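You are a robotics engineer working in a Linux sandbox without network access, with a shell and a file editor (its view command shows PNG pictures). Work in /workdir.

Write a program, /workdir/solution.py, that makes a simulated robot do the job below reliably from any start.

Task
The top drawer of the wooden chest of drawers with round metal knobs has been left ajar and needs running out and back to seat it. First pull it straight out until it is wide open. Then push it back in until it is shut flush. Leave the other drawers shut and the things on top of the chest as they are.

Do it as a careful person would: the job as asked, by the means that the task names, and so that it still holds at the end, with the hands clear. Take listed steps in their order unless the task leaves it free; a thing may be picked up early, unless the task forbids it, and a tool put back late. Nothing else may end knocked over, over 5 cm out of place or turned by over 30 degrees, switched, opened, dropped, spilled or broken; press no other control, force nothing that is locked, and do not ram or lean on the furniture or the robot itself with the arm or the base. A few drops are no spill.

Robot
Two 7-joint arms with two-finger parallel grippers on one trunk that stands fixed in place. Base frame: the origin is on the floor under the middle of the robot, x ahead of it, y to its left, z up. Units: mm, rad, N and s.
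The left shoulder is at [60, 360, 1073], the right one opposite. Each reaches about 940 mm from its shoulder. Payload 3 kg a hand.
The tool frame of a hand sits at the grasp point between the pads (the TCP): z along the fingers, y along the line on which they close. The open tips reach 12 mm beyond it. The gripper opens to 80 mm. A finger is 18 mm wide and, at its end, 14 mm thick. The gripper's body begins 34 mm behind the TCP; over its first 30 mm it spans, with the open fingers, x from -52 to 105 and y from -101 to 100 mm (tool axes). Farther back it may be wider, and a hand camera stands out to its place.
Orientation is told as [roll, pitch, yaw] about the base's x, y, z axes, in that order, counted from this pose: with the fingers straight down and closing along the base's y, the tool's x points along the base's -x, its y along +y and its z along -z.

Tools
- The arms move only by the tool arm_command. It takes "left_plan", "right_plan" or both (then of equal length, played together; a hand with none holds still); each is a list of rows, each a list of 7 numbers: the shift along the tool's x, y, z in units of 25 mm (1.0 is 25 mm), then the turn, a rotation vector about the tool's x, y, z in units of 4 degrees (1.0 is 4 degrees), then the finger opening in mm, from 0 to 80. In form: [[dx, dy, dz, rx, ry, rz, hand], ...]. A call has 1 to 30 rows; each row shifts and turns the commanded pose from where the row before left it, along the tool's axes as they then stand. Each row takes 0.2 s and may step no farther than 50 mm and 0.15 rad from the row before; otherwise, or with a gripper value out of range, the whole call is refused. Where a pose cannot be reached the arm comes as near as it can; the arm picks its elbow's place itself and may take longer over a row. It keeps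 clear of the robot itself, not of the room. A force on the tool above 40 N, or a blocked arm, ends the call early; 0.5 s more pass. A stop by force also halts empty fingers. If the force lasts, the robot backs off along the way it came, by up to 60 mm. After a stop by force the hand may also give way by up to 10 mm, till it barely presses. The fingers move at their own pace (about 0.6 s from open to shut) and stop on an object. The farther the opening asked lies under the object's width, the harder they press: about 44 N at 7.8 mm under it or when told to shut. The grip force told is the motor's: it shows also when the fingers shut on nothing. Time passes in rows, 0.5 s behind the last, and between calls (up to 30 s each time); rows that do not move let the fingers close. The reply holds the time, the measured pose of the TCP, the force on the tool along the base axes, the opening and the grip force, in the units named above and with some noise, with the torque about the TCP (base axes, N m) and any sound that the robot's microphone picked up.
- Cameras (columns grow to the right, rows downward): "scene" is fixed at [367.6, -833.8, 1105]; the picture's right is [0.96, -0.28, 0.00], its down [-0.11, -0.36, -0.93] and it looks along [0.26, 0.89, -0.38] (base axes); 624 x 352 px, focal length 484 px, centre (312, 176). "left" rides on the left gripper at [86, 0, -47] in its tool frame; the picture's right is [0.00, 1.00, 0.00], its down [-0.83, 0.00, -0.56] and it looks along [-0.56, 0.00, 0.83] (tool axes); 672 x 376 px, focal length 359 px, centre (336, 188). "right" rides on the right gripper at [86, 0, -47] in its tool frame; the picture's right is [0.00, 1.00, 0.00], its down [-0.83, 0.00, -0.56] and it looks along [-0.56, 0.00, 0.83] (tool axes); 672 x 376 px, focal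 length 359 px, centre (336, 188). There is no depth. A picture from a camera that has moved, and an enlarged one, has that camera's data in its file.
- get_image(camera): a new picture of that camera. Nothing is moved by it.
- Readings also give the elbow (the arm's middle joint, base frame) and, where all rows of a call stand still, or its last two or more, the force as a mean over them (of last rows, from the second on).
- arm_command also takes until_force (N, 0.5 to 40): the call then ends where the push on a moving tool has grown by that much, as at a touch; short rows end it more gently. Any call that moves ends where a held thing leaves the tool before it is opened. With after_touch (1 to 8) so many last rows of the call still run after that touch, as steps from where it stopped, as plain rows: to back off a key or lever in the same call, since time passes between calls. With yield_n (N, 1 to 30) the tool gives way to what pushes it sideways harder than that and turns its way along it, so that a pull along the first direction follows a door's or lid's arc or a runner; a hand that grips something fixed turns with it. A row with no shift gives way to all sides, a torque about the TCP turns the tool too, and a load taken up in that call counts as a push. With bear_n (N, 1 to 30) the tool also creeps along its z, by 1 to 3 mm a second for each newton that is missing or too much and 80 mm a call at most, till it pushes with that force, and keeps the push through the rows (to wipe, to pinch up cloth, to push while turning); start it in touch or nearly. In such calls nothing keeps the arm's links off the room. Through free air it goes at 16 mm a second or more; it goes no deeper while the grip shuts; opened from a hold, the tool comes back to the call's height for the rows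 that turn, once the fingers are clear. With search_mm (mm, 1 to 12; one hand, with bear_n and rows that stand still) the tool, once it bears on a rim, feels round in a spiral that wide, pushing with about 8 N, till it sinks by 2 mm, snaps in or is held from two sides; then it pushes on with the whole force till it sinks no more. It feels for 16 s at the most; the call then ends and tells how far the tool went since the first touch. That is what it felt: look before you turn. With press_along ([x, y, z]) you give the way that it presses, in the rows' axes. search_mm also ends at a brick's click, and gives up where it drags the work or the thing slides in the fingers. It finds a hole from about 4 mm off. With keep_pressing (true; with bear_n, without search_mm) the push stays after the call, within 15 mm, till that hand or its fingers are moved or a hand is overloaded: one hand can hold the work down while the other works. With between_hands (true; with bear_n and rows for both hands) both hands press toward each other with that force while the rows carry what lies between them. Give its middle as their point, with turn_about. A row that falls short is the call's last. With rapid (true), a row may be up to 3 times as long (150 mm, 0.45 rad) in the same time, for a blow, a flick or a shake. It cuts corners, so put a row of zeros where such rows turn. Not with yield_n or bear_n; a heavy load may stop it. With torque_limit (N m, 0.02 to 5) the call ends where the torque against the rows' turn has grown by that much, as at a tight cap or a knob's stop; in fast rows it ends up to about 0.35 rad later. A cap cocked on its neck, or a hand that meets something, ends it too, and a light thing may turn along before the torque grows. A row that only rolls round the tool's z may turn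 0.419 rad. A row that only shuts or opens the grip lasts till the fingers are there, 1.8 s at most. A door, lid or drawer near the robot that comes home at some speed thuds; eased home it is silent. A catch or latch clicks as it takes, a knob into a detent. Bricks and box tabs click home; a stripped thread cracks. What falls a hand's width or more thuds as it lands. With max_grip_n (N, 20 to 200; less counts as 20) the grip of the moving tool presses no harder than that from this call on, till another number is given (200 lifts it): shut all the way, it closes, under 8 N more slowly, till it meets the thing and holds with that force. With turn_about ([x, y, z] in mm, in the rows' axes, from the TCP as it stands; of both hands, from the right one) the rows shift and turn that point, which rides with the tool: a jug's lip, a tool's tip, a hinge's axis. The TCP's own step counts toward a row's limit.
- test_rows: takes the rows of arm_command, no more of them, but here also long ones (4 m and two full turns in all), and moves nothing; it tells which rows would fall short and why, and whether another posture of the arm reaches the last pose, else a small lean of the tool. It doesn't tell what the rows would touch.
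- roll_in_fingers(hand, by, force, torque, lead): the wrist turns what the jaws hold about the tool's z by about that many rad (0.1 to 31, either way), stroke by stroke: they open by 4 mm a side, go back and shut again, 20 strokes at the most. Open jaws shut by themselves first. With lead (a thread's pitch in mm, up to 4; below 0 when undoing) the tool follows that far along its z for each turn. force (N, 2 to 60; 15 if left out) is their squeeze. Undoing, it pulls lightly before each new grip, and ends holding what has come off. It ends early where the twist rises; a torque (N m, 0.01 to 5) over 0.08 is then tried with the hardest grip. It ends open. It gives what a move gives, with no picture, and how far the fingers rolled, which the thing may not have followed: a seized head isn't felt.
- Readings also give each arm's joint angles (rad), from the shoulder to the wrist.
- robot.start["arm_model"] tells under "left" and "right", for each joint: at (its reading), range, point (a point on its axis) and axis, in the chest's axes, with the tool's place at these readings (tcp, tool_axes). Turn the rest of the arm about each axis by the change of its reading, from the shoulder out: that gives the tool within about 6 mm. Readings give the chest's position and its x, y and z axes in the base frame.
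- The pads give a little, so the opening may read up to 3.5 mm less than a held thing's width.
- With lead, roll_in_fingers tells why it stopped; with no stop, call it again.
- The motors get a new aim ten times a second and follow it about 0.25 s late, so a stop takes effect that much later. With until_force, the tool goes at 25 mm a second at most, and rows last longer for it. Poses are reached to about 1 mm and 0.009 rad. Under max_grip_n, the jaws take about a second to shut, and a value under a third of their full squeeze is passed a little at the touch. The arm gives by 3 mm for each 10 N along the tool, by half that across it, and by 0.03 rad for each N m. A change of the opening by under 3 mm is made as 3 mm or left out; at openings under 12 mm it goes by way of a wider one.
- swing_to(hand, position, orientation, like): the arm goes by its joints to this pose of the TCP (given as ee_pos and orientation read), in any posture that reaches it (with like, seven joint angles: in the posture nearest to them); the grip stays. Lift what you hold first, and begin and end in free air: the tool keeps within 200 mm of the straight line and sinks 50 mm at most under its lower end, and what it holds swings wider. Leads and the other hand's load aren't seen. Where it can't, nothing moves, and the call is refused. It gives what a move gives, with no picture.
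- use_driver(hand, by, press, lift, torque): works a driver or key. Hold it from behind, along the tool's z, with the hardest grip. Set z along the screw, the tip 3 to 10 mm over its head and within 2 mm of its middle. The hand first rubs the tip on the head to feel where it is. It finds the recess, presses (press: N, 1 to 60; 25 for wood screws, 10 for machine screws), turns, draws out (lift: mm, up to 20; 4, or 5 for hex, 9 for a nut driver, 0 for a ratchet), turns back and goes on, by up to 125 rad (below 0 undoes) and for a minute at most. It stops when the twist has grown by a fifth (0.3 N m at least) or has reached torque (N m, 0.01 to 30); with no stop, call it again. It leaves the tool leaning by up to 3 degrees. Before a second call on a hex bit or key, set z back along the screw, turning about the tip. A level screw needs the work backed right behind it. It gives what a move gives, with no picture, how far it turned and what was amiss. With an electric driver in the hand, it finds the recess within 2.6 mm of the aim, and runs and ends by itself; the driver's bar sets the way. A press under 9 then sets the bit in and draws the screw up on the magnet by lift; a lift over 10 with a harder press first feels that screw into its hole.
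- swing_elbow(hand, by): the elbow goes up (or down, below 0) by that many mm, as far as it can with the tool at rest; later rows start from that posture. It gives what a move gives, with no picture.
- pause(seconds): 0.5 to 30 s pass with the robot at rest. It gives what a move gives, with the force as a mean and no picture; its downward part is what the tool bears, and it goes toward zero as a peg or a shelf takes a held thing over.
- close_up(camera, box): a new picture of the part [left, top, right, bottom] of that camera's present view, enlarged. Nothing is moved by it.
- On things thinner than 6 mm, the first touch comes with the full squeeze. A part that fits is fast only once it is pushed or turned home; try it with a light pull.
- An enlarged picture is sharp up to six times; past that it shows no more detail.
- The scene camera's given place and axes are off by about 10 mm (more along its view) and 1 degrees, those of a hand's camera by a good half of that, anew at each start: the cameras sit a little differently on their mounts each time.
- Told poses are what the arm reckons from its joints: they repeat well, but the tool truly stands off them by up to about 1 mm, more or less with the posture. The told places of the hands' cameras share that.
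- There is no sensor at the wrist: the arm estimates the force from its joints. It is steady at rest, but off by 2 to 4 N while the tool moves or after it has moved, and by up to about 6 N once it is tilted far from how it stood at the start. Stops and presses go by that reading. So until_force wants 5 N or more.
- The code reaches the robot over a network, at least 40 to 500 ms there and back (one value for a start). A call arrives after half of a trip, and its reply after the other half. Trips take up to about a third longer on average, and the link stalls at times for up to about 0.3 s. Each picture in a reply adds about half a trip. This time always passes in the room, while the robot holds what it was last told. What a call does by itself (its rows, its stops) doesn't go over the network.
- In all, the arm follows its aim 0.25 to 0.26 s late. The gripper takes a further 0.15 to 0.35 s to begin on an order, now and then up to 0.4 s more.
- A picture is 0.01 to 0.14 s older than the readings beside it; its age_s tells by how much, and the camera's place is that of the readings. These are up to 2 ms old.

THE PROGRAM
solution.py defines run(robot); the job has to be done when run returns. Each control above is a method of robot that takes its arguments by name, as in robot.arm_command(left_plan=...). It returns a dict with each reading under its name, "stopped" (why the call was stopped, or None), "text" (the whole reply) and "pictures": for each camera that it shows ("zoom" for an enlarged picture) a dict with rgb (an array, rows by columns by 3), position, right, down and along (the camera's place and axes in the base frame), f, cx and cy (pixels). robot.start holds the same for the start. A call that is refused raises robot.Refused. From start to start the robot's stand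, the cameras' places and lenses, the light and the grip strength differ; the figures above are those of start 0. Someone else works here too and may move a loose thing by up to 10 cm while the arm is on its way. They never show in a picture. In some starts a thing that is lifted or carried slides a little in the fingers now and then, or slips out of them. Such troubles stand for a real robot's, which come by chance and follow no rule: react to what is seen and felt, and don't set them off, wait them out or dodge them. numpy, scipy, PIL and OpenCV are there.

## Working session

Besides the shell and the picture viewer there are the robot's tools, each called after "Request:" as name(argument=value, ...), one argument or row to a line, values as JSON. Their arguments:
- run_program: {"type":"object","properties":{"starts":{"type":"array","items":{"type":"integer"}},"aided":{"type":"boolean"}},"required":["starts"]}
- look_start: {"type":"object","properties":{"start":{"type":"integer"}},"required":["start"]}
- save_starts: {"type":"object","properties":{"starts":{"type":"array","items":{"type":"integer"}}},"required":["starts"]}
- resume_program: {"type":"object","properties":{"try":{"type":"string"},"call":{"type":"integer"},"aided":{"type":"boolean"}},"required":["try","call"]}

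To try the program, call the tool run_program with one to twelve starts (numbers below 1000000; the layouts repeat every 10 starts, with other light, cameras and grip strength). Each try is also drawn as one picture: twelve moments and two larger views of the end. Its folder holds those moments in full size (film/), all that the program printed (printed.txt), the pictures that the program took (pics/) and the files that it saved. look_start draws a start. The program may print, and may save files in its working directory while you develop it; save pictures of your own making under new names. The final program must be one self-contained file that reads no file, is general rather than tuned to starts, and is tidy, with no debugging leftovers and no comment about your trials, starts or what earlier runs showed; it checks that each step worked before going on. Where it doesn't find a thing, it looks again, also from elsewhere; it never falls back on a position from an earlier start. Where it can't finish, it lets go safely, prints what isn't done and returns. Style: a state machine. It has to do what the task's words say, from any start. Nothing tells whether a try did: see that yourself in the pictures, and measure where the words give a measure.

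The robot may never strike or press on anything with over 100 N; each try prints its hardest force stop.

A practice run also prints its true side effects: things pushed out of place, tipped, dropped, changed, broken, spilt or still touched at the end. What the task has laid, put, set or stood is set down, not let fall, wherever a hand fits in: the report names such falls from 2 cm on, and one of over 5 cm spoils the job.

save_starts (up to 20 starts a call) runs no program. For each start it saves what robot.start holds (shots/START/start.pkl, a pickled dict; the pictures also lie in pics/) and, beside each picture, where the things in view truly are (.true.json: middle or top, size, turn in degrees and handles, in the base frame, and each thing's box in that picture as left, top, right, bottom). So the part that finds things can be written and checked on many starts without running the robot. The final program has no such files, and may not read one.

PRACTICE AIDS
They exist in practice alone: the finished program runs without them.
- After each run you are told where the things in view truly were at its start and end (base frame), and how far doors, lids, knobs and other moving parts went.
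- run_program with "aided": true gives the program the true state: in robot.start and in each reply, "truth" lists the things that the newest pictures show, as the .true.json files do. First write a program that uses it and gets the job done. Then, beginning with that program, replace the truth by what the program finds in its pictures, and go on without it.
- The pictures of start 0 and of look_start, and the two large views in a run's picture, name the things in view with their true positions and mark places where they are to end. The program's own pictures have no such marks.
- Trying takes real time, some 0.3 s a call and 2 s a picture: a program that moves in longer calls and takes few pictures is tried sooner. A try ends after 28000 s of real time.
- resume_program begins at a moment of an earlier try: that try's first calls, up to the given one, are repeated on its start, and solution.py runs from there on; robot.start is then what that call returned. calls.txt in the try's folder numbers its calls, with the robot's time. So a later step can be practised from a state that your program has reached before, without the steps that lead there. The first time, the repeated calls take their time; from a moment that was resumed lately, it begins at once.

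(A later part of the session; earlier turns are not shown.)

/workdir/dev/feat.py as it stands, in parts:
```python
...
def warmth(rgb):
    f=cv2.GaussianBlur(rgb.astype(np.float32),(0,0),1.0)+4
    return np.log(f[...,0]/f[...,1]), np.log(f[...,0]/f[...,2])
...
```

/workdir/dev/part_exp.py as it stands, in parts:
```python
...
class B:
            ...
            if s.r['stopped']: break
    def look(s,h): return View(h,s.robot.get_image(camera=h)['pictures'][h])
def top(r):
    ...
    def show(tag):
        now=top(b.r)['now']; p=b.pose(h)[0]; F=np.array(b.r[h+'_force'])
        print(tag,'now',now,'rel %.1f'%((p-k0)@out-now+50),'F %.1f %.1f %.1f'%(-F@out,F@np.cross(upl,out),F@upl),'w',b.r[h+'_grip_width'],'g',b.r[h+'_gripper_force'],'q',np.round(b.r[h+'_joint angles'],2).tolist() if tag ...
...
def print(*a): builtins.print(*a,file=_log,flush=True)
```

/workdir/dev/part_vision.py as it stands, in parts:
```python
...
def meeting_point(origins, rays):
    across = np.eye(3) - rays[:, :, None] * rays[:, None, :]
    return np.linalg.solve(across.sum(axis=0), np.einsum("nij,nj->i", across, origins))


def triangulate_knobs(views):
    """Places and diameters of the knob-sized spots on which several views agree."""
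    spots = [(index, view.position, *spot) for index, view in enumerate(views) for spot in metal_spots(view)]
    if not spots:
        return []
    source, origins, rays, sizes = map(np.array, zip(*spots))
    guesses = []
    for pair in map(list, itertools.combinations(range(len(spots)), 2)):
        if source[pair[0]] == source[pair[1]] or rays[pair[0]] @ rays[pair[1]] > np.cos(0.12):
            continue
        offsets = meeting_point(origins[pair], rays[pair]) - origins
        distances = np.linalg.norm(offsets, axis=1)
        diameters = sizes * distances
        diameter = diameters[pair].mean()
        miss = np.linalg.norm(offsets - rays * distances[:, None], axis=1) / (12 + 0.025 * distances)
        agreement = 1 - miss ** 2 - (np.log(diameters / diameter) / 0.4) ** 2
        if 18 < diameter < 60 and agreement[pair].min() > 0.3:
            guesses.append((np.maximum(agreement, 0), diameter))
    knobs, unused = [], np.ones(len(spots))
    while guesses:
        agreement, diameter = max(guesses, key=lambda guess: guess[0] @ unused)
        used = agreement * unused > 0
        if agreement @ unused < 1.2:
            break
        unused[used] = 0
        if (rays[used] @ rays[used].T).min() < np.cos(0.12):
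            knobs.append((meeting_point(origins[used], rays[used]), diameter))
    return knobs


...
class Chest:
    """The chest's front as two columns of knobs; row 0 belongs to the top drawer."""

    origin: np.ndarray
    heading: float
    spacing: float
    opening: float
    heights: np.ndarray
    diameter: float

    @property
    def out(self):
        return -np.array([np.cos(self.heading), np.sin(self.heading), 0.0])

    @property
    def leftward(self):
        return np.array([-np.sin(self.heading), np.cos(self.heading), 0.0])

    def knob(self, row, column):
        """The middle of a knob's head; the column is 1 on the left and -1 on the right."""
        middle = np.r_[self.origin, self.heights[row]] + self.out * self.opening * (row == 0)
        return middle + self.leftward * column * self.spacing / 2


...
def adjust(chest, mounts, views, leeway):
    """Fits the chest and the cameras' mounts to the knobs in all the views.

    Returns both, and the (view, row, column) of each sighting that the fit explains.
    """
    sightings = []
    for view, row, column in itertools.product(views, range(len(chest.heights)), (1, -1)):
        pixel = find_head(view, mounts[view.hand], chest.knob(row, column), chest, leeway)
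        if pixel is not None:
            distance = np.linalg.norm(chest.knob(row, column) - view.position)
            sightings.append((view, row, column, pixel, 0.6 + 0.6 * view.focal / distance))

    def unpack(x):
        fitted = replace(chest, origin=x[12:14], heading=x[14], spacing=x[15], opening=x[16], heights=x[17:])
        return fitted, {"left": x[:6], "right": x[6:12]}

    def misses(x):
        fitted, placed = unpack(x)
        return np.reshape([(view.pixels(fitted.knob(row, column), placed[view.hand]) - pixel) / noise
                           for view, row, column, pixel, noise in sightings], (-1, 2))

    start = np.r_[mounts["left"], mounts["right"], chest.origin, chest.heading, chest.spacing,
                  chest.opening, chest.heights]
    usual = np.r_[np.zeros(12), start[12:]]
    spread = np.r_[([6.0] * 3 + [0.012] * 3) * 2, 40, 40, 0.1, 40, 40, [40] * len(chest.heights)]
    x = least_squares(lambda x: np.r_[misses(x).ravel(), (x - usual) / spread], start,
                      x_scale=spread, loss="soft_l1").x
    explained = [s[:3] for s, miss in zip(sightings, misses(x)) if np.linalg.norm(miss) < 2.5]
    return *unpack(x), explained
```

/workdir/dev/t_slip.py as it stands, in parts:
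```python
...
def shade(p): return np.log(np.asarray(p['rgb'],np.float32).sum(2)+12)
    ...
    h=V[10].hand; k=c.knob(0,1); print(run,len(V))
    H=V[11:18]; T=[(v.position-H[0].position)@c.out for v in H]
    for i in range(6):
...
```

```bash
cd /workdir; cp solution.py dev/exp009.py; cat > solution.py <<'EOF'
"""Runs the ajar top drawer of a chest all the way out, then back in until it is flush.

The hand cameras find the chest by its columns of metal knobs. One hand takes a
knob of the top drawer, pulls until the drawer stands against its end stop and
pushes until it is home; a last look measures that it is flush.

Lengths are in mm and forces in N, in the base frame. A pose is (position, axes).
"""

import itertools
import re
from dataclasses import dataclass, replace
from enum import Enum, auto

import cv2
import numpy as np
from scipy.optimize import least_squares
from scipy.spatial.transform import Rotation

HANDS = ("left", "right")
MIRROR = {"left": 1, "right": -1}
SHOULDER = np.array([60.0, 360.0, 1073.0])
UP = np.array([0.0, 0.0, 1.0])
FINGERS_DOWN = np.diag([-1.0, 1.0, -1.0])
OPEN, SHUT = 80, 0

# Places and headings (degrees) of the left hand; the right hand mirrors them.
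PARK = ((450, 450, 950), 0)
LOOKOUTS = (((470, 230, 960), 0), PARK, ((430, 480, 950), 40), ((480, 270, 1000), -30), ((380, 540, 950), 75))
LOOK_TILT = 15

# The tilt keeps the gripper's body off the drawer front, the lean keeps the wrist off its limits.
GRASP_TILT, GRASP_LEAN = 45, 30
GRASP_DEPTH = 3
BEST_SIDE_OFFSET = 300
ARM_REACH = 880
ROOM_TO_OPEN = 360
MOST_GRASPS = 6

# Close looks, as the wrist's roll (degrees) and the knob's place in the tool frame.
SIGHTING_LOOKS = ((0, (-70, 0, 90)), (-60, (0, 0, 140)), (0, (40, 0, 100)), (0, (-35, 0, 50)),
                  (-30, (-20, 0, 110)), (0, (0, 40, 120)), (0, (0, -40, 120)))
MEASURING_LOOKS = ((0, (40, 0, 100)), (0, (50, 0, 130)), (0, (40, 40, 110)), (0, (40, -40, 110)))

STROKE, STROKE_STEP = 50, 2.5
TOUCH_FORCE = 6
END_STOP_FORCE = 8
HARDEST_FORCE = 36
SIDE_FORCE_ALLOWED = 3
SIDE_GIVE = 0.12
TRIAL_TRAVEL = 7
LONGEST_TRAVEL = 700
FLUSH = 4


class Trouble(Exception):
    """The job cannot go on."""


# ---------------------------------------------------------------------- geometry

def unit(vector):
    return vector / np.linalg.norm(vector, axis=-1, keepdims=True)


def mirrored(hand, place):
    return np.asarray(place, float) * [1, MIRROR[hand], 1]


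def tool_axes(heading, tilt, lean=0.0, roll=0.0):
    """Fingers tilted from straight down toward a heading (rad), then leaning about it (degrees)."""
    turn = Rotation.from_euler("ZXY", [heading, -np.radians(lean), -np.radians(tilt)])
    return turn.as_matrix() @ FINGERS_DOWN @ Rotation.from_euler("z", roll, degrees=True).as_matrix()


def lookout_pose(hand, lookout):
    place, heading = lookout
    return mirrored(hand, place), tool_axes(np.radians(heading) * MIRROR[hand], LOOK_TILT)


def gap_between(start, goal):
    """The distance and the angle between two poses."""
    return np.linalg.norm(goal[0] - start[0]), Rotation.from_matrix(start[1].T @ goal[1]).magnitude()


def rows_between(start, goal, count, opening):
    """Command rows that lead straight from one pose to another."""
    turn = Rotation.from_matrix(start[1].T @ goal[1]).as_rotvec() / count
    shift = start[1].T @ (goal[0] - start[0]) / count
    return [np.r_[Rotation.from_rotvec(-turn * i).apply(shift) / 25, np.degrees(turn) / 4, opening].tolist()
            for i in range(count)]


def meeting_point(origins, rays):
    across = np.eye(3) - rays[:, :, None] * rays[:, None, :]
    return np.linalg.solve(across.sum(axis=0), np.einsum("nij,nj->i", across, origins))


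@dataclass
class Chest:
    """The chest's front as two columns of knobs; row 0 belongs to the top drawer."""

    origin: np.ndarray
    heading: float
    spacing: float
    opening: float
    heights: np.ndarray
    diameter: float

    @property
    def out(self):
        return -np.array([np.cos(self.heading), np.sin(self.heading), 0.0])

    @property
    def leftward(self):
        return np.array([-np.sin(self.heading), np.cos(self.heading), 0.0])

    def knob(self, row, column):
        """The middle of a knob's head; the column is 1 on the left and -1 on the right."""
        middle = np.r_[self.origin, self.heights[row]] + self.out * self.opening * (row == 0)
        return middle + self.leftward * column * self.spacing / 2


# ------------------------------------------------------------------------ vision

class View:
    """A hand camera's picture. Warmth is high on wood, lit or shaded, and low on metal."""

    def __init__(self, hand, picture):
        self.hand = hand
        self.position = np.array(picture["position"], float)
        self.axes = np.array([picture[key] for key in ("right", "down", "along")], float).T
        self.focal = float(picture["f"])
        self.centre = np.array([picture["cx"], picture["cy"]], float) - 0.5
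        rgb = cv2.GaussianBlur(np.asarray(picture["rgb"], np.float32), (0, 0), 1.0) + 4
        self.warmth = np.log(rgb[..., 0] / rgb[..., 1])
        self.shade = np.log(rgb.sum(axis=2))

    def placed(self, mount):
        """The camera's true place and axes, given the shift and turn on its mount."""
        return self.position + self.axes @ mount[:3], self.axes @ Rotation.from_rotvec(mount[3:]).as_matrix()

    def pixels(self, points, mount):
        position, axes = self.placed(mount)
        local = (points - position) @ axes
        return self.centre + self.focal * local[..., :2] / np.maximum(local[..., 2:], 1.0)

    def rays(self, pixels):
        return unit(np.c_[(pixels - self.centre) / self.focal, np.ones(len(pixels))]) @ self.axes.T


def sample(image, pixels):
    return cv2.remap(image, pixels.astype(np.float32), None, cv2.INTER_LINEAR, borderValue=np.nan)


def metal_spots(view):
    """Roundish grey spots surrounded by wood, as (ray, angular size)."""
    coded = np.clip(view.warmth * 200 + 80, 0, 255).astype(np.uint8)
    wood = (cv2.medianBlur(coded, 91).astype(np.float32) - 80) / 200
    grey = (wood - view.warmth > 0.08).astype(np.uint8)
    grey = cv2.morphologyEx(grey, cv2.MORPH_OPEN, np.ones((3, 3), np.uint8))
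    count, labels, stats, _ = cv2.connectedComponentsWithStats(grey)
    height, width = grey.shape
    spots = []
    for label in sorted(range(1, count), key=lambda i: -stats[i, cv2.CC_STAT_AREA]):
        left, top, wide, high, area = stats[label]
        if area < 20 or min(left, top, width - left - wide, height - top - high) < 1:
            continue
        box = np.s_[max(top - 6, 0):top + high + 6, max(left - 6, 0):left + wide + 6]
        inside = (labels[box] == label).astype(np.uint8)
        ring = cv2.dilate(inside, np.ones((11, 11), np.uint8)) > cv2.dilate(inside, np.ones((5, 5), np.uint8))
        around = view.warmth[box][ring]
        if np.median(around) < 0.1 or np.mean(np.abs(around - np.median(around)) < 0.06) < 0.7:
            continue
        rows, columns = np.nonzero(inside)
        rays = view.rays(np.c_[columns + box[1].start, rows + box[0].start])
        ray = unit(rays.mean(axis=0))
        minor, major = 4 * np.sqrt(np.abs(np.linalg.eigvalsh(np.cov(rays.T))[1:]))
        is_stem = any(np.linalg.norm(ray - head) < 1.2 * size for head, size in spots)
        if major < 2.5 * minor and not is_stem:
            spots.append((ray, major))
    return spots


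def triangulate_knobs(views):
    """Places and diameters of the knob-sized spots on which several views agree."""
    spots = [(index, view.position, *spot) for index, view in enumerate(views) for spot in metal_spots(view)]
    if not spots:
        return []
    source, origins, rays, sizes = map(np.array, zip(*spots))
    too_parallel = np.cos(0.12)
    guesses = []
    for pair in map(list, itertools.combinations(range(len(spots)), 2)):
        if source[pair[0]] == source[pair[1]] or rays[pair[0]] @ rays[pair[1]] > too_parallel:
            continue
        offsets = meeting_point(origins[pair], rays[pair]) - origins
        distances = np.linalg.norm(offsets, axis=1) + 1e-6
        diameters = sizes * distances
        diameter = diameters[pair].mean()
        miss = np.linalg.norm(offsets - rays * distances[:, None], axis=1) / (12 + 0.025 * distances)
        agreement = 1 - miss ** 2 - (np.log(diameters / diameter) / 0.4) ** 2
        if 18 < diameter < 60 and agreement[pair].min() > 0.3:
            guesses.append((np.maximum(agreement, 0), diameter))
    knobs, unused = [], np.ones(len(spots))
    while guesses:
        agreement, diameter = max(guesses, key=lambda guess: guess[0] @ unused)
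        if agreement @ unused < 1.2:
            break
        used = agreement * unused > 0
        unused[used] = 0
        if (rays[used] @ rays[used].T).min() < too_parallel:
            knobs.append((meeting_point(origins[used], rays[used]), diameter))
    return knobs


def find_chest(views):
    """A rough model of the chest, if columns of knobs show with the top row standing proud."""
    found = triangulate_knobs(views)
    if not found:
        return None
    knobs, diameters = map(np.array, zip(*found))
    best, best_count = None, 3
    for one, other in itertools.combinations(knobs, 2):
        middle, spacing = (one + other) / 2, np.linalg.norm(one - other)
        if abs(one[2] - other[2]) > 30 or not 150 < spacing < 1000:
            continue
        inward = unit(np.cross(one - other, UP))
        inward *= np.sign(inward @ middle)
        proud = (middle - knobs) @ inward
        in_column = np.abs(np.abs((knobs - middle) @ np.cross(UP, inward)) - spacing / 2) < 30
        member = in_column & (proud > -30) & (proud < 250)
        heights = []
        for height in sorted(knobs[member, 2], reverse=True):
            if not heights or heights[-1] - height > 60:
                heights.append(height)
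        if member.sum() <= best_count or heights[0] < middle[2] + 80:
            continue
        top = member & (knobs[:, 2] > heights[0] - 60)
        opening = proud[top].mean() - np.median(proud[member & ~top])
        if opening > 15:
            best_count = member.sum()
            best = Chest(middle[:2], np.arctan2(inward[1], inward[0]), spacing, opening,
                         np.array(heights), np.median(diameters[member]))
    return best


def find_head(view, mount, chest, expected, leeway):
    """The pixel in the middle of a knob's head within leeway of where it is expected, or None.

    The picture is redrawn as if it looked straight at the knob, with the stem
    pointing down, and the head's oval outline is matched in that patch.
    """
    offset = expected - view.placed(mount)[0]
    sight = unit(offset)
    facing = -sight @ chest.out
    if facing < 0.25:
        return None
    sideways = unit(np.cross(chest.out + 1e-3 * UP, sight))
    stemward = np.cross(sideways, sight)
    step = chest.diameter / 50
    half, reach = 38, int(leeway / step)
    ticks = np.arange(-half - reach, half + reach + 1) * step
    pixels = view.pixels(expected + ticks[None, :, None] * sideways + ticks[:, None, None] * stemward, mount)
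    patch = sample(view.warmth, pixels)
    if np.isnan(patch[half + reach, half + reach]):
        return None
    metal = np.nan_to_num(np.clip((np.nanmedian(patch) - patch) / 0.12, 0, 1), nan=0.5).astype(np.float32)

    down, across = np.mgrid[-half:half + 1, -half:half + 1]
    squash = np.sqrt(0.22 + 0.78 * facing ** 2)
    radius = np.hypot(across, down / squash)
    clear_of_stem = down < 0.75 * radius * squash
    is_sharp = chest.diameter * view.focal / np.linalg.norm(offset) > 30
    best, best_score = None, 0.45 if is_sharp else 0.3
    for size in range(20, 33):
        inner = clear_of_stem * (radius < size) * (radius > size - 6)
        outer = clear_of_stem * (radius >= size) * (radius < size + 6)
        outline = (inner / inner.sum() - outer / outer.sum()).astype(np.float32)
        _, score, _, (x, y) = cv2.minMaxLoc(cv2.matchTemplate(metal, outline, cv2.TM_CCORR))
        if score > best_score and 0 < min(x, y) and max(x, y) < 2 * reach:
            best, best_score = pixels[y + half, x + half], score
    return best


def adjust(chest, mounts, views, leeway):
    """Fits the chest and the cameras' mounts to the knobs in all the views.

    Returns both, and the (view, row, column) of each sighting that the fit explains.
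    """
    sightings = []
    for view, row, column in itertools.product(views, range(len(chest.heights)), (1, -1)):
        knob = chest.knob(row, column)
        pixel = find_head(view, mounts[view.hand], chest, knob, leeway)
        if pixel is not None:
            noise = 0.6 + 0.6 * view.focal / np.linalg.norm(knob - view.position)
            sightings.append((view, row, column, pixel, noise))

    def unpack(x):
        fitted = replace(chest, origin=x[12:14], heading=x[14], spacing=x[15], opening=x[16], heights=x[17:])
        return fitted, {"left": x[:6], "right": x[6:12]}

    def misses(x):
        fitted, placed = unpack(x)
        return np.reshape([(view.pixels(fitted.knob(row, column), placed[view.hand]) - pixel) / noise
                           for view, row, column, pixel, noise in sightings], (-1, 2))

    start = np.r_[mounts["left"], mounts["right"], chest.origin, chest.heading, chest.spacing,
                  chest.opening, chest.heights]
    usual = np.r_[np.zeros(12), start[12:]]
    spread = np.r_[([6.0] * 3 + [0.012] * 3) * 2, 40, 40, 0.1, 40, 40, [40] * len(chest.heights)]
    x = least_squares(lambda x: np.r_[misses(x).ravel(), (x - usual) / spread], start,
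                      x_scale=spread, loss="soft_l1").x
    explained = [sighting[:3] for sighting, miss in zip(sightings, misses(x)) if np.linalg.norm(miss) < 2.5]
    return *unpack(x), explained


def measure_opening(view, mount, chest, column):
    """How far the top drawer stands open, from a slanting look at its knob, or None."""
    expected = chest.knob(0, column)
    pixel = find_head(view, mount, chest, expected, leeway=30)
    if pixel is None:
        return None
    changes = np.arange(-60, 60, 0.25)
    misses = np.linalg.norm(view.pixels(expected + chest.out * changes[:, None], mount) - pixel, axis=1)
    return chest.opening + changes[misses.argmin()] if misses.min() < 12 else None


def front_came_along(before, after, mount, chest, knob):
    """Whether the wood grain under a held knob moved with the hand rather than stayed behind."""
    across, down = np.meshgrid(np.arange(-70, 70, 0.5), np.arange(0, 65, 0.5))
    front = knob - chest.out * 0.7 * chest.diameter + across[..., None] * chest.leftward - down[..., None] * UP

    def grain(view, travel):
        clear_of_fingers = view.shade[:int(0.72 * len(view.shade))]
        patch = sample(clear_of_fingers, view.pixels(front + chest.out * travel, mount))
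        return unit(np.nan_to_num(np.clip(patch - cv2.GaussianBlur(patch, (0, 0), 4), -0.03, 0.03)).ravel())

    reference = grain(before, 0)
    hand_travel = (after.position - before.position) @ chest.out
    return reference @ grain(after, hand_travel) > reference @ grain(after, 0)


# -------------------------------------------------------------------------- arms

class Arms:
    """The robot's controls, with the newest readings kept at hand."""

    def __init__(self, robot):
        self.robot = robot
        self.reading = robot.start

    def pose(self, hand):
        turn = Rotation.from_euler("xyz", self.reading[f"{hand}_orientation"]).as_matrix()
        return self.position(hand), turn @ FINGERS_DOWN

    def position(self, hand):
        return np.array(self.reading[f"{hand}_ee_pos"], float)

    def force(self, hand):
        return np.array(self.reading[f"{hand}_force"], float)

    def width(self, hand):
        return self.reading[f"{hand}_grip_width"]

    def heard_click(self):
        return re.search(r"heard.*click", self.reading["text"]) is not None

    def is_at(self, hand, goal, within):
        distance, angle = gap_between(self.pose(hand), goal)
        return distance < within and angle < 0.08

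    def look(self, hand):
        return View(hand, self.robot.get_image(camera=hand)["pictures"][hand])

    def play(self, plans, **guards):
        """Plays each hand's rows and tells whether they ran to their end."""
        for first in range(0, max(map(len, plans.values())), 30):
            part = {f"{hand}_plan": rows[first:first + 30] for hand, rows in plans.items()}
            self.reading = self.robot.arm_command(**part, **guards)
            if self.reading["stopped"]:
                return False
        return True

    def travel(self, goals, **guards):
        """Leads open hands straight to their poses and lets them come to rest."""
        gaps = np.array([gap_between(self.pose(hand), goal) for hand, goal in goals.items()])
        count = int((gaps / [30, 0.1]).max()) + 1
        return self.play({hand: rows_between(self.pose(hand), goal, count, OPEN) + [[0] * 6 + [OPEN]]
                          for hand, goal in goals.items()}, **guards)

    def move(self, goals):
        """Travels through free air; after a stop it feels its way once more."""
        if not self.travel(goals) and not self.travel(goals, until_force=10):
            raise Trouble("something is in the arm's way")

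    def swing(self, hand, goal, posture):
        """Goes by the joints to a pose in a posture like the given one; tells whether it arrived."""
        orientation = Rotation.from_matrix(goal[1] @ FINGERS_DOWN).as_euler("xyz")
        try:
            self.reading = self.robot.swing_to(hand=hand, position=goal[0].tolist(),
                                               orientation=orientation.tolist(), like=posture)
        except self.robot.Refused:
            return False
        return self.is_at(hand, goal, within=15)

    def can_follow(self, hand, poses):
        legs = zip([self.pose(hand), *poses], poses)
        rows = [row for start, goal in legs for row in rows_between(start, goal, 30 // len(poses), OPEN)]
        return "fall short" not in self.robot.test_rows(**{f"{hand}_plan": rows})["text"]

    def set_fingers(self, hand, opening):
        for _ in range(2):
            if self.play({hand: [[0] * 6 + [opening]]}):
                return

    def drag(self, hand, shift, step, **guards):
        """Shifts a gripping hand by so many mm a row; tells whether it ran to the end."""
        position, axes = self.pose(hand)
        count = max(1, round(np.linalg.norm(shift) / step))
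        return self.play({hand: rows_between((position, axes), (position + shift, axes), count, SHUT)}, **guards)


# --------------------------------------------------------------------------- job

class State(Enum):
    SURVEY = auto()
    TAKE_STAND = auto()
    SIGHT = auto()
    GRASP = auto()
    PULL = auto()
    PUSH = auto()
    INSPECT = auto()
    WITHDRAW = auto()
    DONE = auto()


class Ending(Enum):
    """Why the drawer stopped running."""

    END_STOP = auto()
    KNOB_LOST = auto()
    OUT_OF_REACH = auto()


class DrawerJob:
    """The state machine: each state's method does its step, checks it and names the next state."""

    def __init__(self, robot):
        self.arms = Arms(robot)
        self.views = [View(hand, robot.start["pictures"][hand]) for hand in HANDS]
        self.mounts = {hand: np.zeros(6) for hand in HANDS}
        self.chest = None
        self.stands = []
        self.hand = self.column = self.side = None
        self.is_low = False
        self.force_at_rest = np.zeros(3)
        self.grasps = 0
        self.ajar = self.widest = 0.0
        self.pull_is_over = self.was_wide_open = self.is_flush = False
        self.troubles = []

    def run(self):
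        steps = {State.SURVEY: self.survey, State.TAKE_STAND: self.take_stand, State.SIGHT: self.sight,
                 State.GRASP: self.grasp, State.PULL: self.pull, State.PUSH: self.push,
                 State.INSPECT: self.inspect, State.WITHDRAW: self.withdraw}
        state = State.SURVEY
        while state is not State.DONE:
            try:
                state = steps[state]()
            except (Trouble, self.arms.robot.Refused) as trouble:
                self.troubles.append(str(trouble))
                state = State.DONE if state is State.WITHDRAW else State.WITHDRAW
        self.report()

    # States

    def survey(self):
        """Looks from one lookout after another until the chest's knobs are found."""
        for visited, lookout in enumerate(LOOKOUTS, start=1):
            self.arms.move({hand: lookout_pose(hand, lookout) for hand in HANDS})
            self.views += [self.arms.look(hand) for hand in HANDS]
            chest = find_chest(self.views) if visited > 1 else None
            if chest is None:
                continue
            chest, mounts, _ = adjust(chest, self.mounts, self.views, leeway=30)
            chest, mounts, sightings = adjust(chest, mounts, self.views, leeway=12)
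            if sum(row == 0 for _, row, _ in sightings) >= 3 and len(sightings) >= 8:
                self.chest, self.mounts = chest, mounts
                self.stands = self.rank_stands()
                return State.TAKE_STAND
        raise Trouble("no chest with its top drawer ajar was found")

    def take_stand(self):
        """Brings a hand before a knob, in a posture from which it can run the drawer out and in."""
        self.rise()
        if not self.stands:
            raise Trouble("no hand can take a knob and run the drawer all the way")
        self.hand = None
        self.arms.move({hand: lookout_pose(hand, PARK) for hand in HANDS})
        self.hand, self.column, self.side = self.stands.pop(0)
        chest, axes = self.chest, self.grasp_axes()
        self.arms.move({self.hand: (self.knob() + chest.out * 150 + UP * 240, tool_axes(chest.heading, LOOK_TILT))})
        self.views.append(self.arms.look(self.hand))
        self.is_low = True
        if self.arms.swing(self.hand, (self.knob() + chest.out * 180 + UP * 40, axes), self.low_elbow_posture()):
            if self.stroke_is_in_reach():
                return State.SIGHT
        return State.TAKE_STAND

    def sight(self):
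        """Pins the knob down, and the camera on its mount, by close looks from several sides."""
        close_views = []
        for look in SIGHTING_LOOKS:
            close_views.append(self.look_at_knob(*look))
            self.chest, self.mounts, sightings = adjust(self.chest, self.mounts, self.views + close_views, leeway=12)
            if sum((view, 0, self.column) in sightings for view in close_views) >= 4:
                self.ajar = self.widest = self.chest.opening
                return State.GRASP if self.stroke_is_in_reach() else State.TAKE_STAND
        return State.TAKE_STAND

    def grasp(self):
        """Comes in along the knob's axis and closes on the rim of its head."""
        if self.grasps == MOST_GRASPS:
            raise Trouble("the drawer could not be run any farther by its knob")
        self.grasps += 1
        place, axes = self.knob() - self.chest.out * GRASP_DEPTH, self.grasp_axes()
        self.arms.move({self.hand: (place + self.chest.out * 35, axes)})
        self.arms.travel({self.hand: (place, axes)}, until_force=8)
        if not self.arms.is_at(self.hand, (place, axes), within=5):
            return State.INSPECT
        self.force_at_rest = self.arms.force(self.hand)
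        self.arms.set_fingers(self.hand, SHUT)
        if not self.holds_knob():
            return State.INSPECT
        return State.PUSH if self.pull_is_over else State.PULL

    def pull(self):
        """Pulls the drawer straight out to its end stop."""
        ending = self.run_drawer(self.chest.out)
        if ending is Ending.KNOB_LOST or self.chest.opening < self.ajar + 3 * TRIAL_TRAVEL:
            return State.INSPECT
        self.pull_is_over = True
        self.widest = self.chest.opening
        self.was_wide_open = ending is Ending.END_STOP
        if not self.was_wide_open:
            self.troubles.append(f"the arm could not follow the drawer beyond {self.widest:.0f} mm")
        return State.PUSH

    def push(self):
        """Eases the drawer home."""
        self.run_drawer(-self.chest.out)
        return State.INSPECT

    def inspect(self):
        """Lets go and measures where the drawer stands."""
        self.let_go()
        for look in MEASURING_LOOKS:
            opening = measure_opening(self.look_at_knob(*look), self.mounts[self.hand], self.chest, self.column)
            if opening is not None:
                self.chest.opening = opening
                self.is_flush = self.pull_is_over and opening < FLUSH
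                return State.WITHDRAW if self.is_flush else State.GRASP
        raise Trouble("the knob could not be found again")

    def withdraw(self):
        """Leaves the hand open and clear of the chest."""
        self.rise()
        return State.DONE

    def report(self):
        if self.was_wide_open:
            print(f"The top drawer was pulled out to its end stop, about {self.widest:.0f} mm.")
        else:
            print("Not done: the top drawer was not pulled wide open.")
        if self.is_flush:
            print(f"It is shut, {self.chest.opening:+.1f} mm from the plane of the other drawers as measured.")
        else:
            print("Not done: the top drawer was not seen shut flush.")
        for trouble in self.troubles:
            print(f"Trouble: {trouble}.")

    # Placing the hand

    def knob(self):
        return self.chest.knob(0, self.column)

    def grasp_axes(self, roll=0):
        return tool_axes(self.chest.heading, GRASP_TILT, GRASP_LEAN * self.side, roll * self.side)

    def rank_stands(self):
        """Each (hand, column, side of the shoulder on which the knob runs), the handiest first."""
        stands = []
        for hand, column in itertools.product(HANDS, (1, -1)):
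            offset = self.chest.knob(0, column) - mirrored(hand, SHOULDER)
            aside = offset @ self.chest.leftward
            overreach = max(0.0, np.linalg.norm(offset) - ARM_REACH)
            if overreach < 100:
                cost = abs(abs(aside) - BEST_SIDE_OFFSET) + 10 * overreach
                stands.append((cost, hand, column, 1 if aside > 0 else -1))
        return [stand[1:] for stand in sorted(stands)]

    def low_elbow_posture(self):
        """Joint angles with the elbow lowered on the knob's side, so that the wrist can tilt forward."""
        inward = -self.side * MIRROR[self.hand]
        shoulder = 1.8 * inward - float(self.chest.heading) * MIRROR[self.hand]
        return [shoulder, 1.3, -0.9 * inward, 2.3, 0.0, 0.15, 1.0 * inward]

    def stroke_is_in_reach(self):
        openings = (self.chest.opening, ROOM_TO_OPEN, -2 * GRASP_DEPTH)
        places = [replace(self.chest, opening=opening).knob(0, self.column) for opening in openings]
        return self.arms.can_follow(self.hand, [(place, self.grasp_axes()) for place in places])

    def look_at_knob(self, roll, place_in_tool):
        axes = self.grasp_axes(roll)
        self.arms.move({self.hand: (self.knob() - axes @ place_in_tool, axes)})
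        return self.arms.look(self.hand)

    def holds_knob(self):
        return 0.75 < self.arms.width(self.hand) / self.chest.diameter < 1.4

    def let_go(self):
        if self.arms.width(self.hand) < OPEN - 5:
            self.arms.set_fingers(self.hand, OPEN)
        if self.arms.width(self.hand) < 1.5 * self.chest.diameter:
            raise Trouble("the fingers do not open")

    def rise(self):
        """Takes a hand that is down at the drawer back from it and up."""
        if self.is_low:
            self.let_go()
            position, axes = self.arms.pose(self.hand)
            clear = position + self.chest.out * max(0.0, 60 - (position - self.knob()) @ self.chest.out)
            self.arms.move({self.hand: (clear, axes)})
            above = np.r_[clear[:2], self.knob()[2] + 240] + self.chest.out * 40
            self.arms.move({self.hand: (above, tool_axes(self.chest.heading, LOOK_TILT))})
            self.is_low = False

    # Running the drawer

    def run_drawer(self, way):
        """Runs the held drawer along a direction as far as it goes, and tells what ended that.

        A stop by force proves no end stop, so the drawer is tried again after each.
        """
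        origin, running_force = self.arms.position(self.hand), None
        while self.advance(origin, way) < LONGEST_TRAVEL:
            ending = self.try_drawer(way, HARDEST_FORCE if running_force is None else running_force + END_STOP_FORCE)
            if ending is not None:
                return ending
            running = True
            while running and self.advance(origin, way) < LONGEST_TRAVEL:
                running_force, start = self.resistance(way), self.arms.position(self.hand)
                running = self.arms.drag(self.hand, way * STROKE + self.relief(way), STROKE_STEP,
                                         until_force=TOUCH_FORCE)
                self.chest.opening += self.advance(start, self.chest.out)
                if not self.holds_knob():
                    return Ending.KNOB_LOST
                if self.arms.heard_click() and self.chest.opening < self.ajar / 2:
                    return Ending.END_STOP
                running = running and self.advance(start, way) > 0.8 * STROKE
        return Ending.OUT_OF_REACH

    def try_drawer(self, way, force_limit):
        """Loads the drawer little by little. Gives None once it runs, else what holds it up.

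        The pads may slide on the knob, so the camera has to confirm that the drawer came along.
        """
        before, start = self.arms.look(self.hand), self.arms.position(self.hand)
        for _ in range(20):
            self.arms.drag(self.hand, way * 2, 1)
            if not self.holds_knob():
                return Ending.KNOB_LOST
            if self.advance(start, way) > TRIAL_TRAVEL:
                after = self.arms.look(self.hand)
                if not front_came_along(before, after, self.mounts[self.hand], self.chest, self.knob()):
                    return Ending.END_STOP
                self.chest.opening += self.advance(start, self.chest.out)
                return None
            if self.resistance(way) > min(force_limit, HARDEST_FORCE):
                return Ending.END_STOP
        return Ending.OUT_OF_REACH

    def advance(self, start, way):
        return (self.arms.position(self.hand) - start) @ way

    def resistance(self, way):
        return -(self.arms.force(self.hand) - self.force_at_rest) @ way

    def relief(self, way):
        """A small sideways shift that gives way to what the runners push aside."""
        aside = self.arms.force(self.hand) - self.force_at_rest + self.resistance(way) * way
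        excess = np.linalg.norm(aside) - SIDE_FORCE_ALLOWED
        return unit(aside) * excess * SIDE_GIVE if excess > 0 else np.zeros(3)


def run(robot):
    DrawerJob(robot).run()
EOF
cp solution.py dev/v1.py
cat > dev/trace.py <<'EOF'


_log = open("log.txt", "w")
def _wrap(cls, name, show):
    f = getattr(cls, name)
    def g(self, *a, **k):
        r = f(self, *a, **k)
        print(name, show(self, a, k, r), file=_log, flush=True)
        return r
    setattr(cls, name, g)
np.set_printoptions(precision=1, suppress=True, linewidth=200)
for _n in ("survey", "take_stand", "sight", "grasp", "pull", "push", "inspect", "withdraw"):
    _wrap(DrawerJob, _n, lambda s, a, k, r: f"-> {r.name} t={s.arms.reading['time_s']} knob={s.chest.knob(0, s.column or 1)} hd={np.degrees(s.chest.heading):.2f} open={s.chest.opening:.1f} d={s.chest.diameter:.1f} {s.hand} {s.column} rest={s.force_at_rest} grip={s.arms.reading.get(str(s.hand)+'_gripper_force')} q={s.arms.reading.get(str(s.hand)+'_joint angles')}")
_wrap(DrawerJob, "try_drawer", lambda s, a, k, r: f"limit={a[1]:.1f} res={s.resistance(a[0]):.1f} {r} open={s.chest.opening:.1f}")
_wrap(Arms, "drag", lambda s, a, k, r: f"{np.linalg.norm(a[1]):.0f} {s.position(a[0])} F={s.force(a[0])} w={s.width(a[0])} {(s.reading['stopped'] or '')[:90]} {re.findall('heard.*', s.reading['text']) or ''}")
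EOF
cat dev/v1.py dev/trace.py > solution.py; python3 -m pyflakes dev/v1.py 2>&1 | head
```

```text
python3.13: No module named pyflakes
```

Request:
run_program(
  starts=[40,41,42,44],
)

```text
start 40: the program ran to its end; ended at 124 s after 67 calls; force stops 0; side effects: none; picture: runs/010_start40/film.png
truly, at the start (base frame, mm): top chest drawer middle [867.0, -300.0, 679.0], slid to 50.0 (shut 0.0, open 343.0); tumbler middle [888.0, -700.0, 846.0], turned 0.0 degrees; index card middle [858.0, -150.0, 800.0], turned -90.0 degrees
truly, at the end (base frame, mm): top chest drawer middle [917.0, -300.0, 679.0], slid to 0.0 (shut 0.0, open 343.0); kitchen scale tare button middle [842.0, 25.0, 819.0], slid to -0.0 (shut 0.0, open 2.0); index card middle [858.0, -150.0, 800.0], turned -90.0 degrees; kitchen scale middle [928.0, 80.0, 809.0], turned -90.0 degrees; tape measure middle [977.0, -50.0, 686.0], turned 20.0 degrees
truly, parts that move: top chest drawer slides from 0 (shut) to 343 (open) mm: 50 at the start, 0 to 343 on the way, 0 at the end; kitchen scale tare button slides from 0 (shut) to 2 (open) mm: -0 at the start, -0 to -0 on the way, -0 at the end; second chest drawer slides from 0 (shut) to 343 (open) mm: 0 at the start, 0 to 0 on the way, 0 at the end
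The top drawer was pulled out to its end stop, about 346 mm.
It is shut, +0.6 mm from the plane of the other drawers as measured.

start 41: the program ran to its end; ended at 153 s after 110 calls; force stops 0; side effects: none; picture: runs/010_start41/film.png
truly, at the start (base frame, mm): top chest drawer middle [817.0, -200.0, 679.0], slid to 50.0 (shut 0.0, open 343.0); tumbler middle [838.0, -600.0, 846.0], turned 0.0 degrees
truly, at the end (base frame, mm): top chest drawer middle [867.0, -200.0, 679.0], slid to 0.0 (shut 0.0, open 343.0); index card middle [808.0, -50.0, 800.0], turned -90.0 degrees; kitchen scale middle [878.0, 180.0, 809.0], turned -90.0 degrees; tumbler middle [838.0, -600.0, 846.0], turned 0.0 degrees; ink pad middle [1018.0, -120.0, 808.0], turned -90.0 degrees; microfibre cloth middle [865.0, -367.0, 803.0], its own corners [[732.0, -240.0, 803.0], [737.0, -490.0, 803.0], [989.0, -488.0, 803.0], [985.0, -239.0, 804.0]], 100% lying open
truly, parts that move: top chest drawer slides from 0 (shut) to 343 (open) mm: 50 at the start, 0 to 343 on the way, 0 at the end; kitchen scale tare button slides from 0 (shut) to 2 (open) mm: -0 at the start, -0 to -0 on the way, -0 at the end; second chest drawer slides from 0 (shut) to 343 (open) mm: 0 at the start, 0 to 0 on the way, 0 at the end; dial turns from 0 (shut) to 355 (open) degrees: 0 at the start, 0 to 0 on the way, 0 at the end
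The top drawer was pulled out to its end stop, about 345 mm.
It is shut, -1.6 mm from the plane of the other drawers as measured.

start 42: the program ran to its end; ended at 134 s after 93 calls; force stops 0; side effects: none; picture: runs/010_start42/film.png
truly, at the start (base frame, mm): top chest drawer middle [867.0, -350.0, 679.0], slid to 50.0 (shut 0.0, open 343.0); kitchen scale middle [928.0, 30.0, 809.0], turned -90.0 degrees; index card middle [858.0, -200.0, 800.0], turned -90.0 degrees; microfibre cloth middle [915.0, -517.0, 803.0], its own corners [[782.0, -390.0, 803.0], [787.0, -640.0, 803.0], [1039.0, -638.0, 803.0], [1035.0, -389.0, 804.0]], 100% lying open; tape measure middle [927.0, -100.0, 686.0], turned 20.0 degrees
truly, at the end (base frame, mm): top chest drawer middle [917.0, -350.0, 679.0], slid to 0.0 (shut 0.0, open 343.0); kitchen scale tare button middle [842.0, -25.0, 819.0], slid to -0.0 (shut 0.0, open 2.0); index card middle [858.0, -200.0, 800.0], turned -90.0 degrees; kitchen scale middle [928.0, 30.0, 809.0], turned -90.0 degrees; tape measure middle [977.0, -100.0, 686.0], turned 20.0 degrees
truly, parts that move: top chest drawer slides from 0 (shut) to 343 (open) mm: 50 at the start, 0 to 343 on the way, 0 at the end; kitchen scale tare button slides from 0 (shut) to 2 (open) mm: -0 at the start, -0 to -0 on the way, -0 at the end; second chest drawer slides from 0 (shut) to 343 (open) mm: 0 at the start, 0 to 0 on the way, 0 at the end
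The top drawer was pulled out to its end stop, about 352 mm.
It is shut, -0.5 mm from the plane of the other drawers as measured.

start 44: the program ran to its end; ended at 157 s after 101 calls; force stops 0; side effects: none; picture: runs/010_start44/film.png
truly, at the start (base frame, mm): top chest drawer middle [896.0, 401.0, 679.0], slid to 50.0 (shut 0.0, open 343.0); kitchen scale middle [670.0, 713.0, 809.0], turned -45.0 degrees; index card middle [783.0, 501.0, 800.0], turned -45.0 degrees; tape measure middle [762.0, 620.0, 686.0], turned 65.0 degrees
truly, at the end (base frame, mm): top chest drawer middle [931.0, 436.0, 679.0], slid to 0.0 (shut 0.0, open 343.0); index card middle [783.0, 501.0, 800.0], turned -45.0 degrees; kitchen scale middle [670.0, 713.0, 809.0], turned -45.0 degrees; ink pad middle [981.0, 599.0, 808.0], turned -45.0 degrees
truly, parts that move: top chest drawer slides from 0 (shut) to 343 (open) mm: 50 at the start, 0 to 343 on the way, 0 at the end; kitchen scale tare button slides from 0 (shut) to 2 (open) mm: -0 at the start, -0 to -0 on the way, -0 at the end; second chest drawer slides from 0 (shut) to 343 (open) mm: 0 at the start, 0 to 0 on the way, 0 at the end; dial turns from 0 (shut) to 355 (open) degrees: 0 at the start, 0 to 0 on the way, 0 at the end
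The top drawer was pulled out to its end stop, about 345 mm.
It is shut, -2.1 mm from the plane of the other drawers as measured.
```

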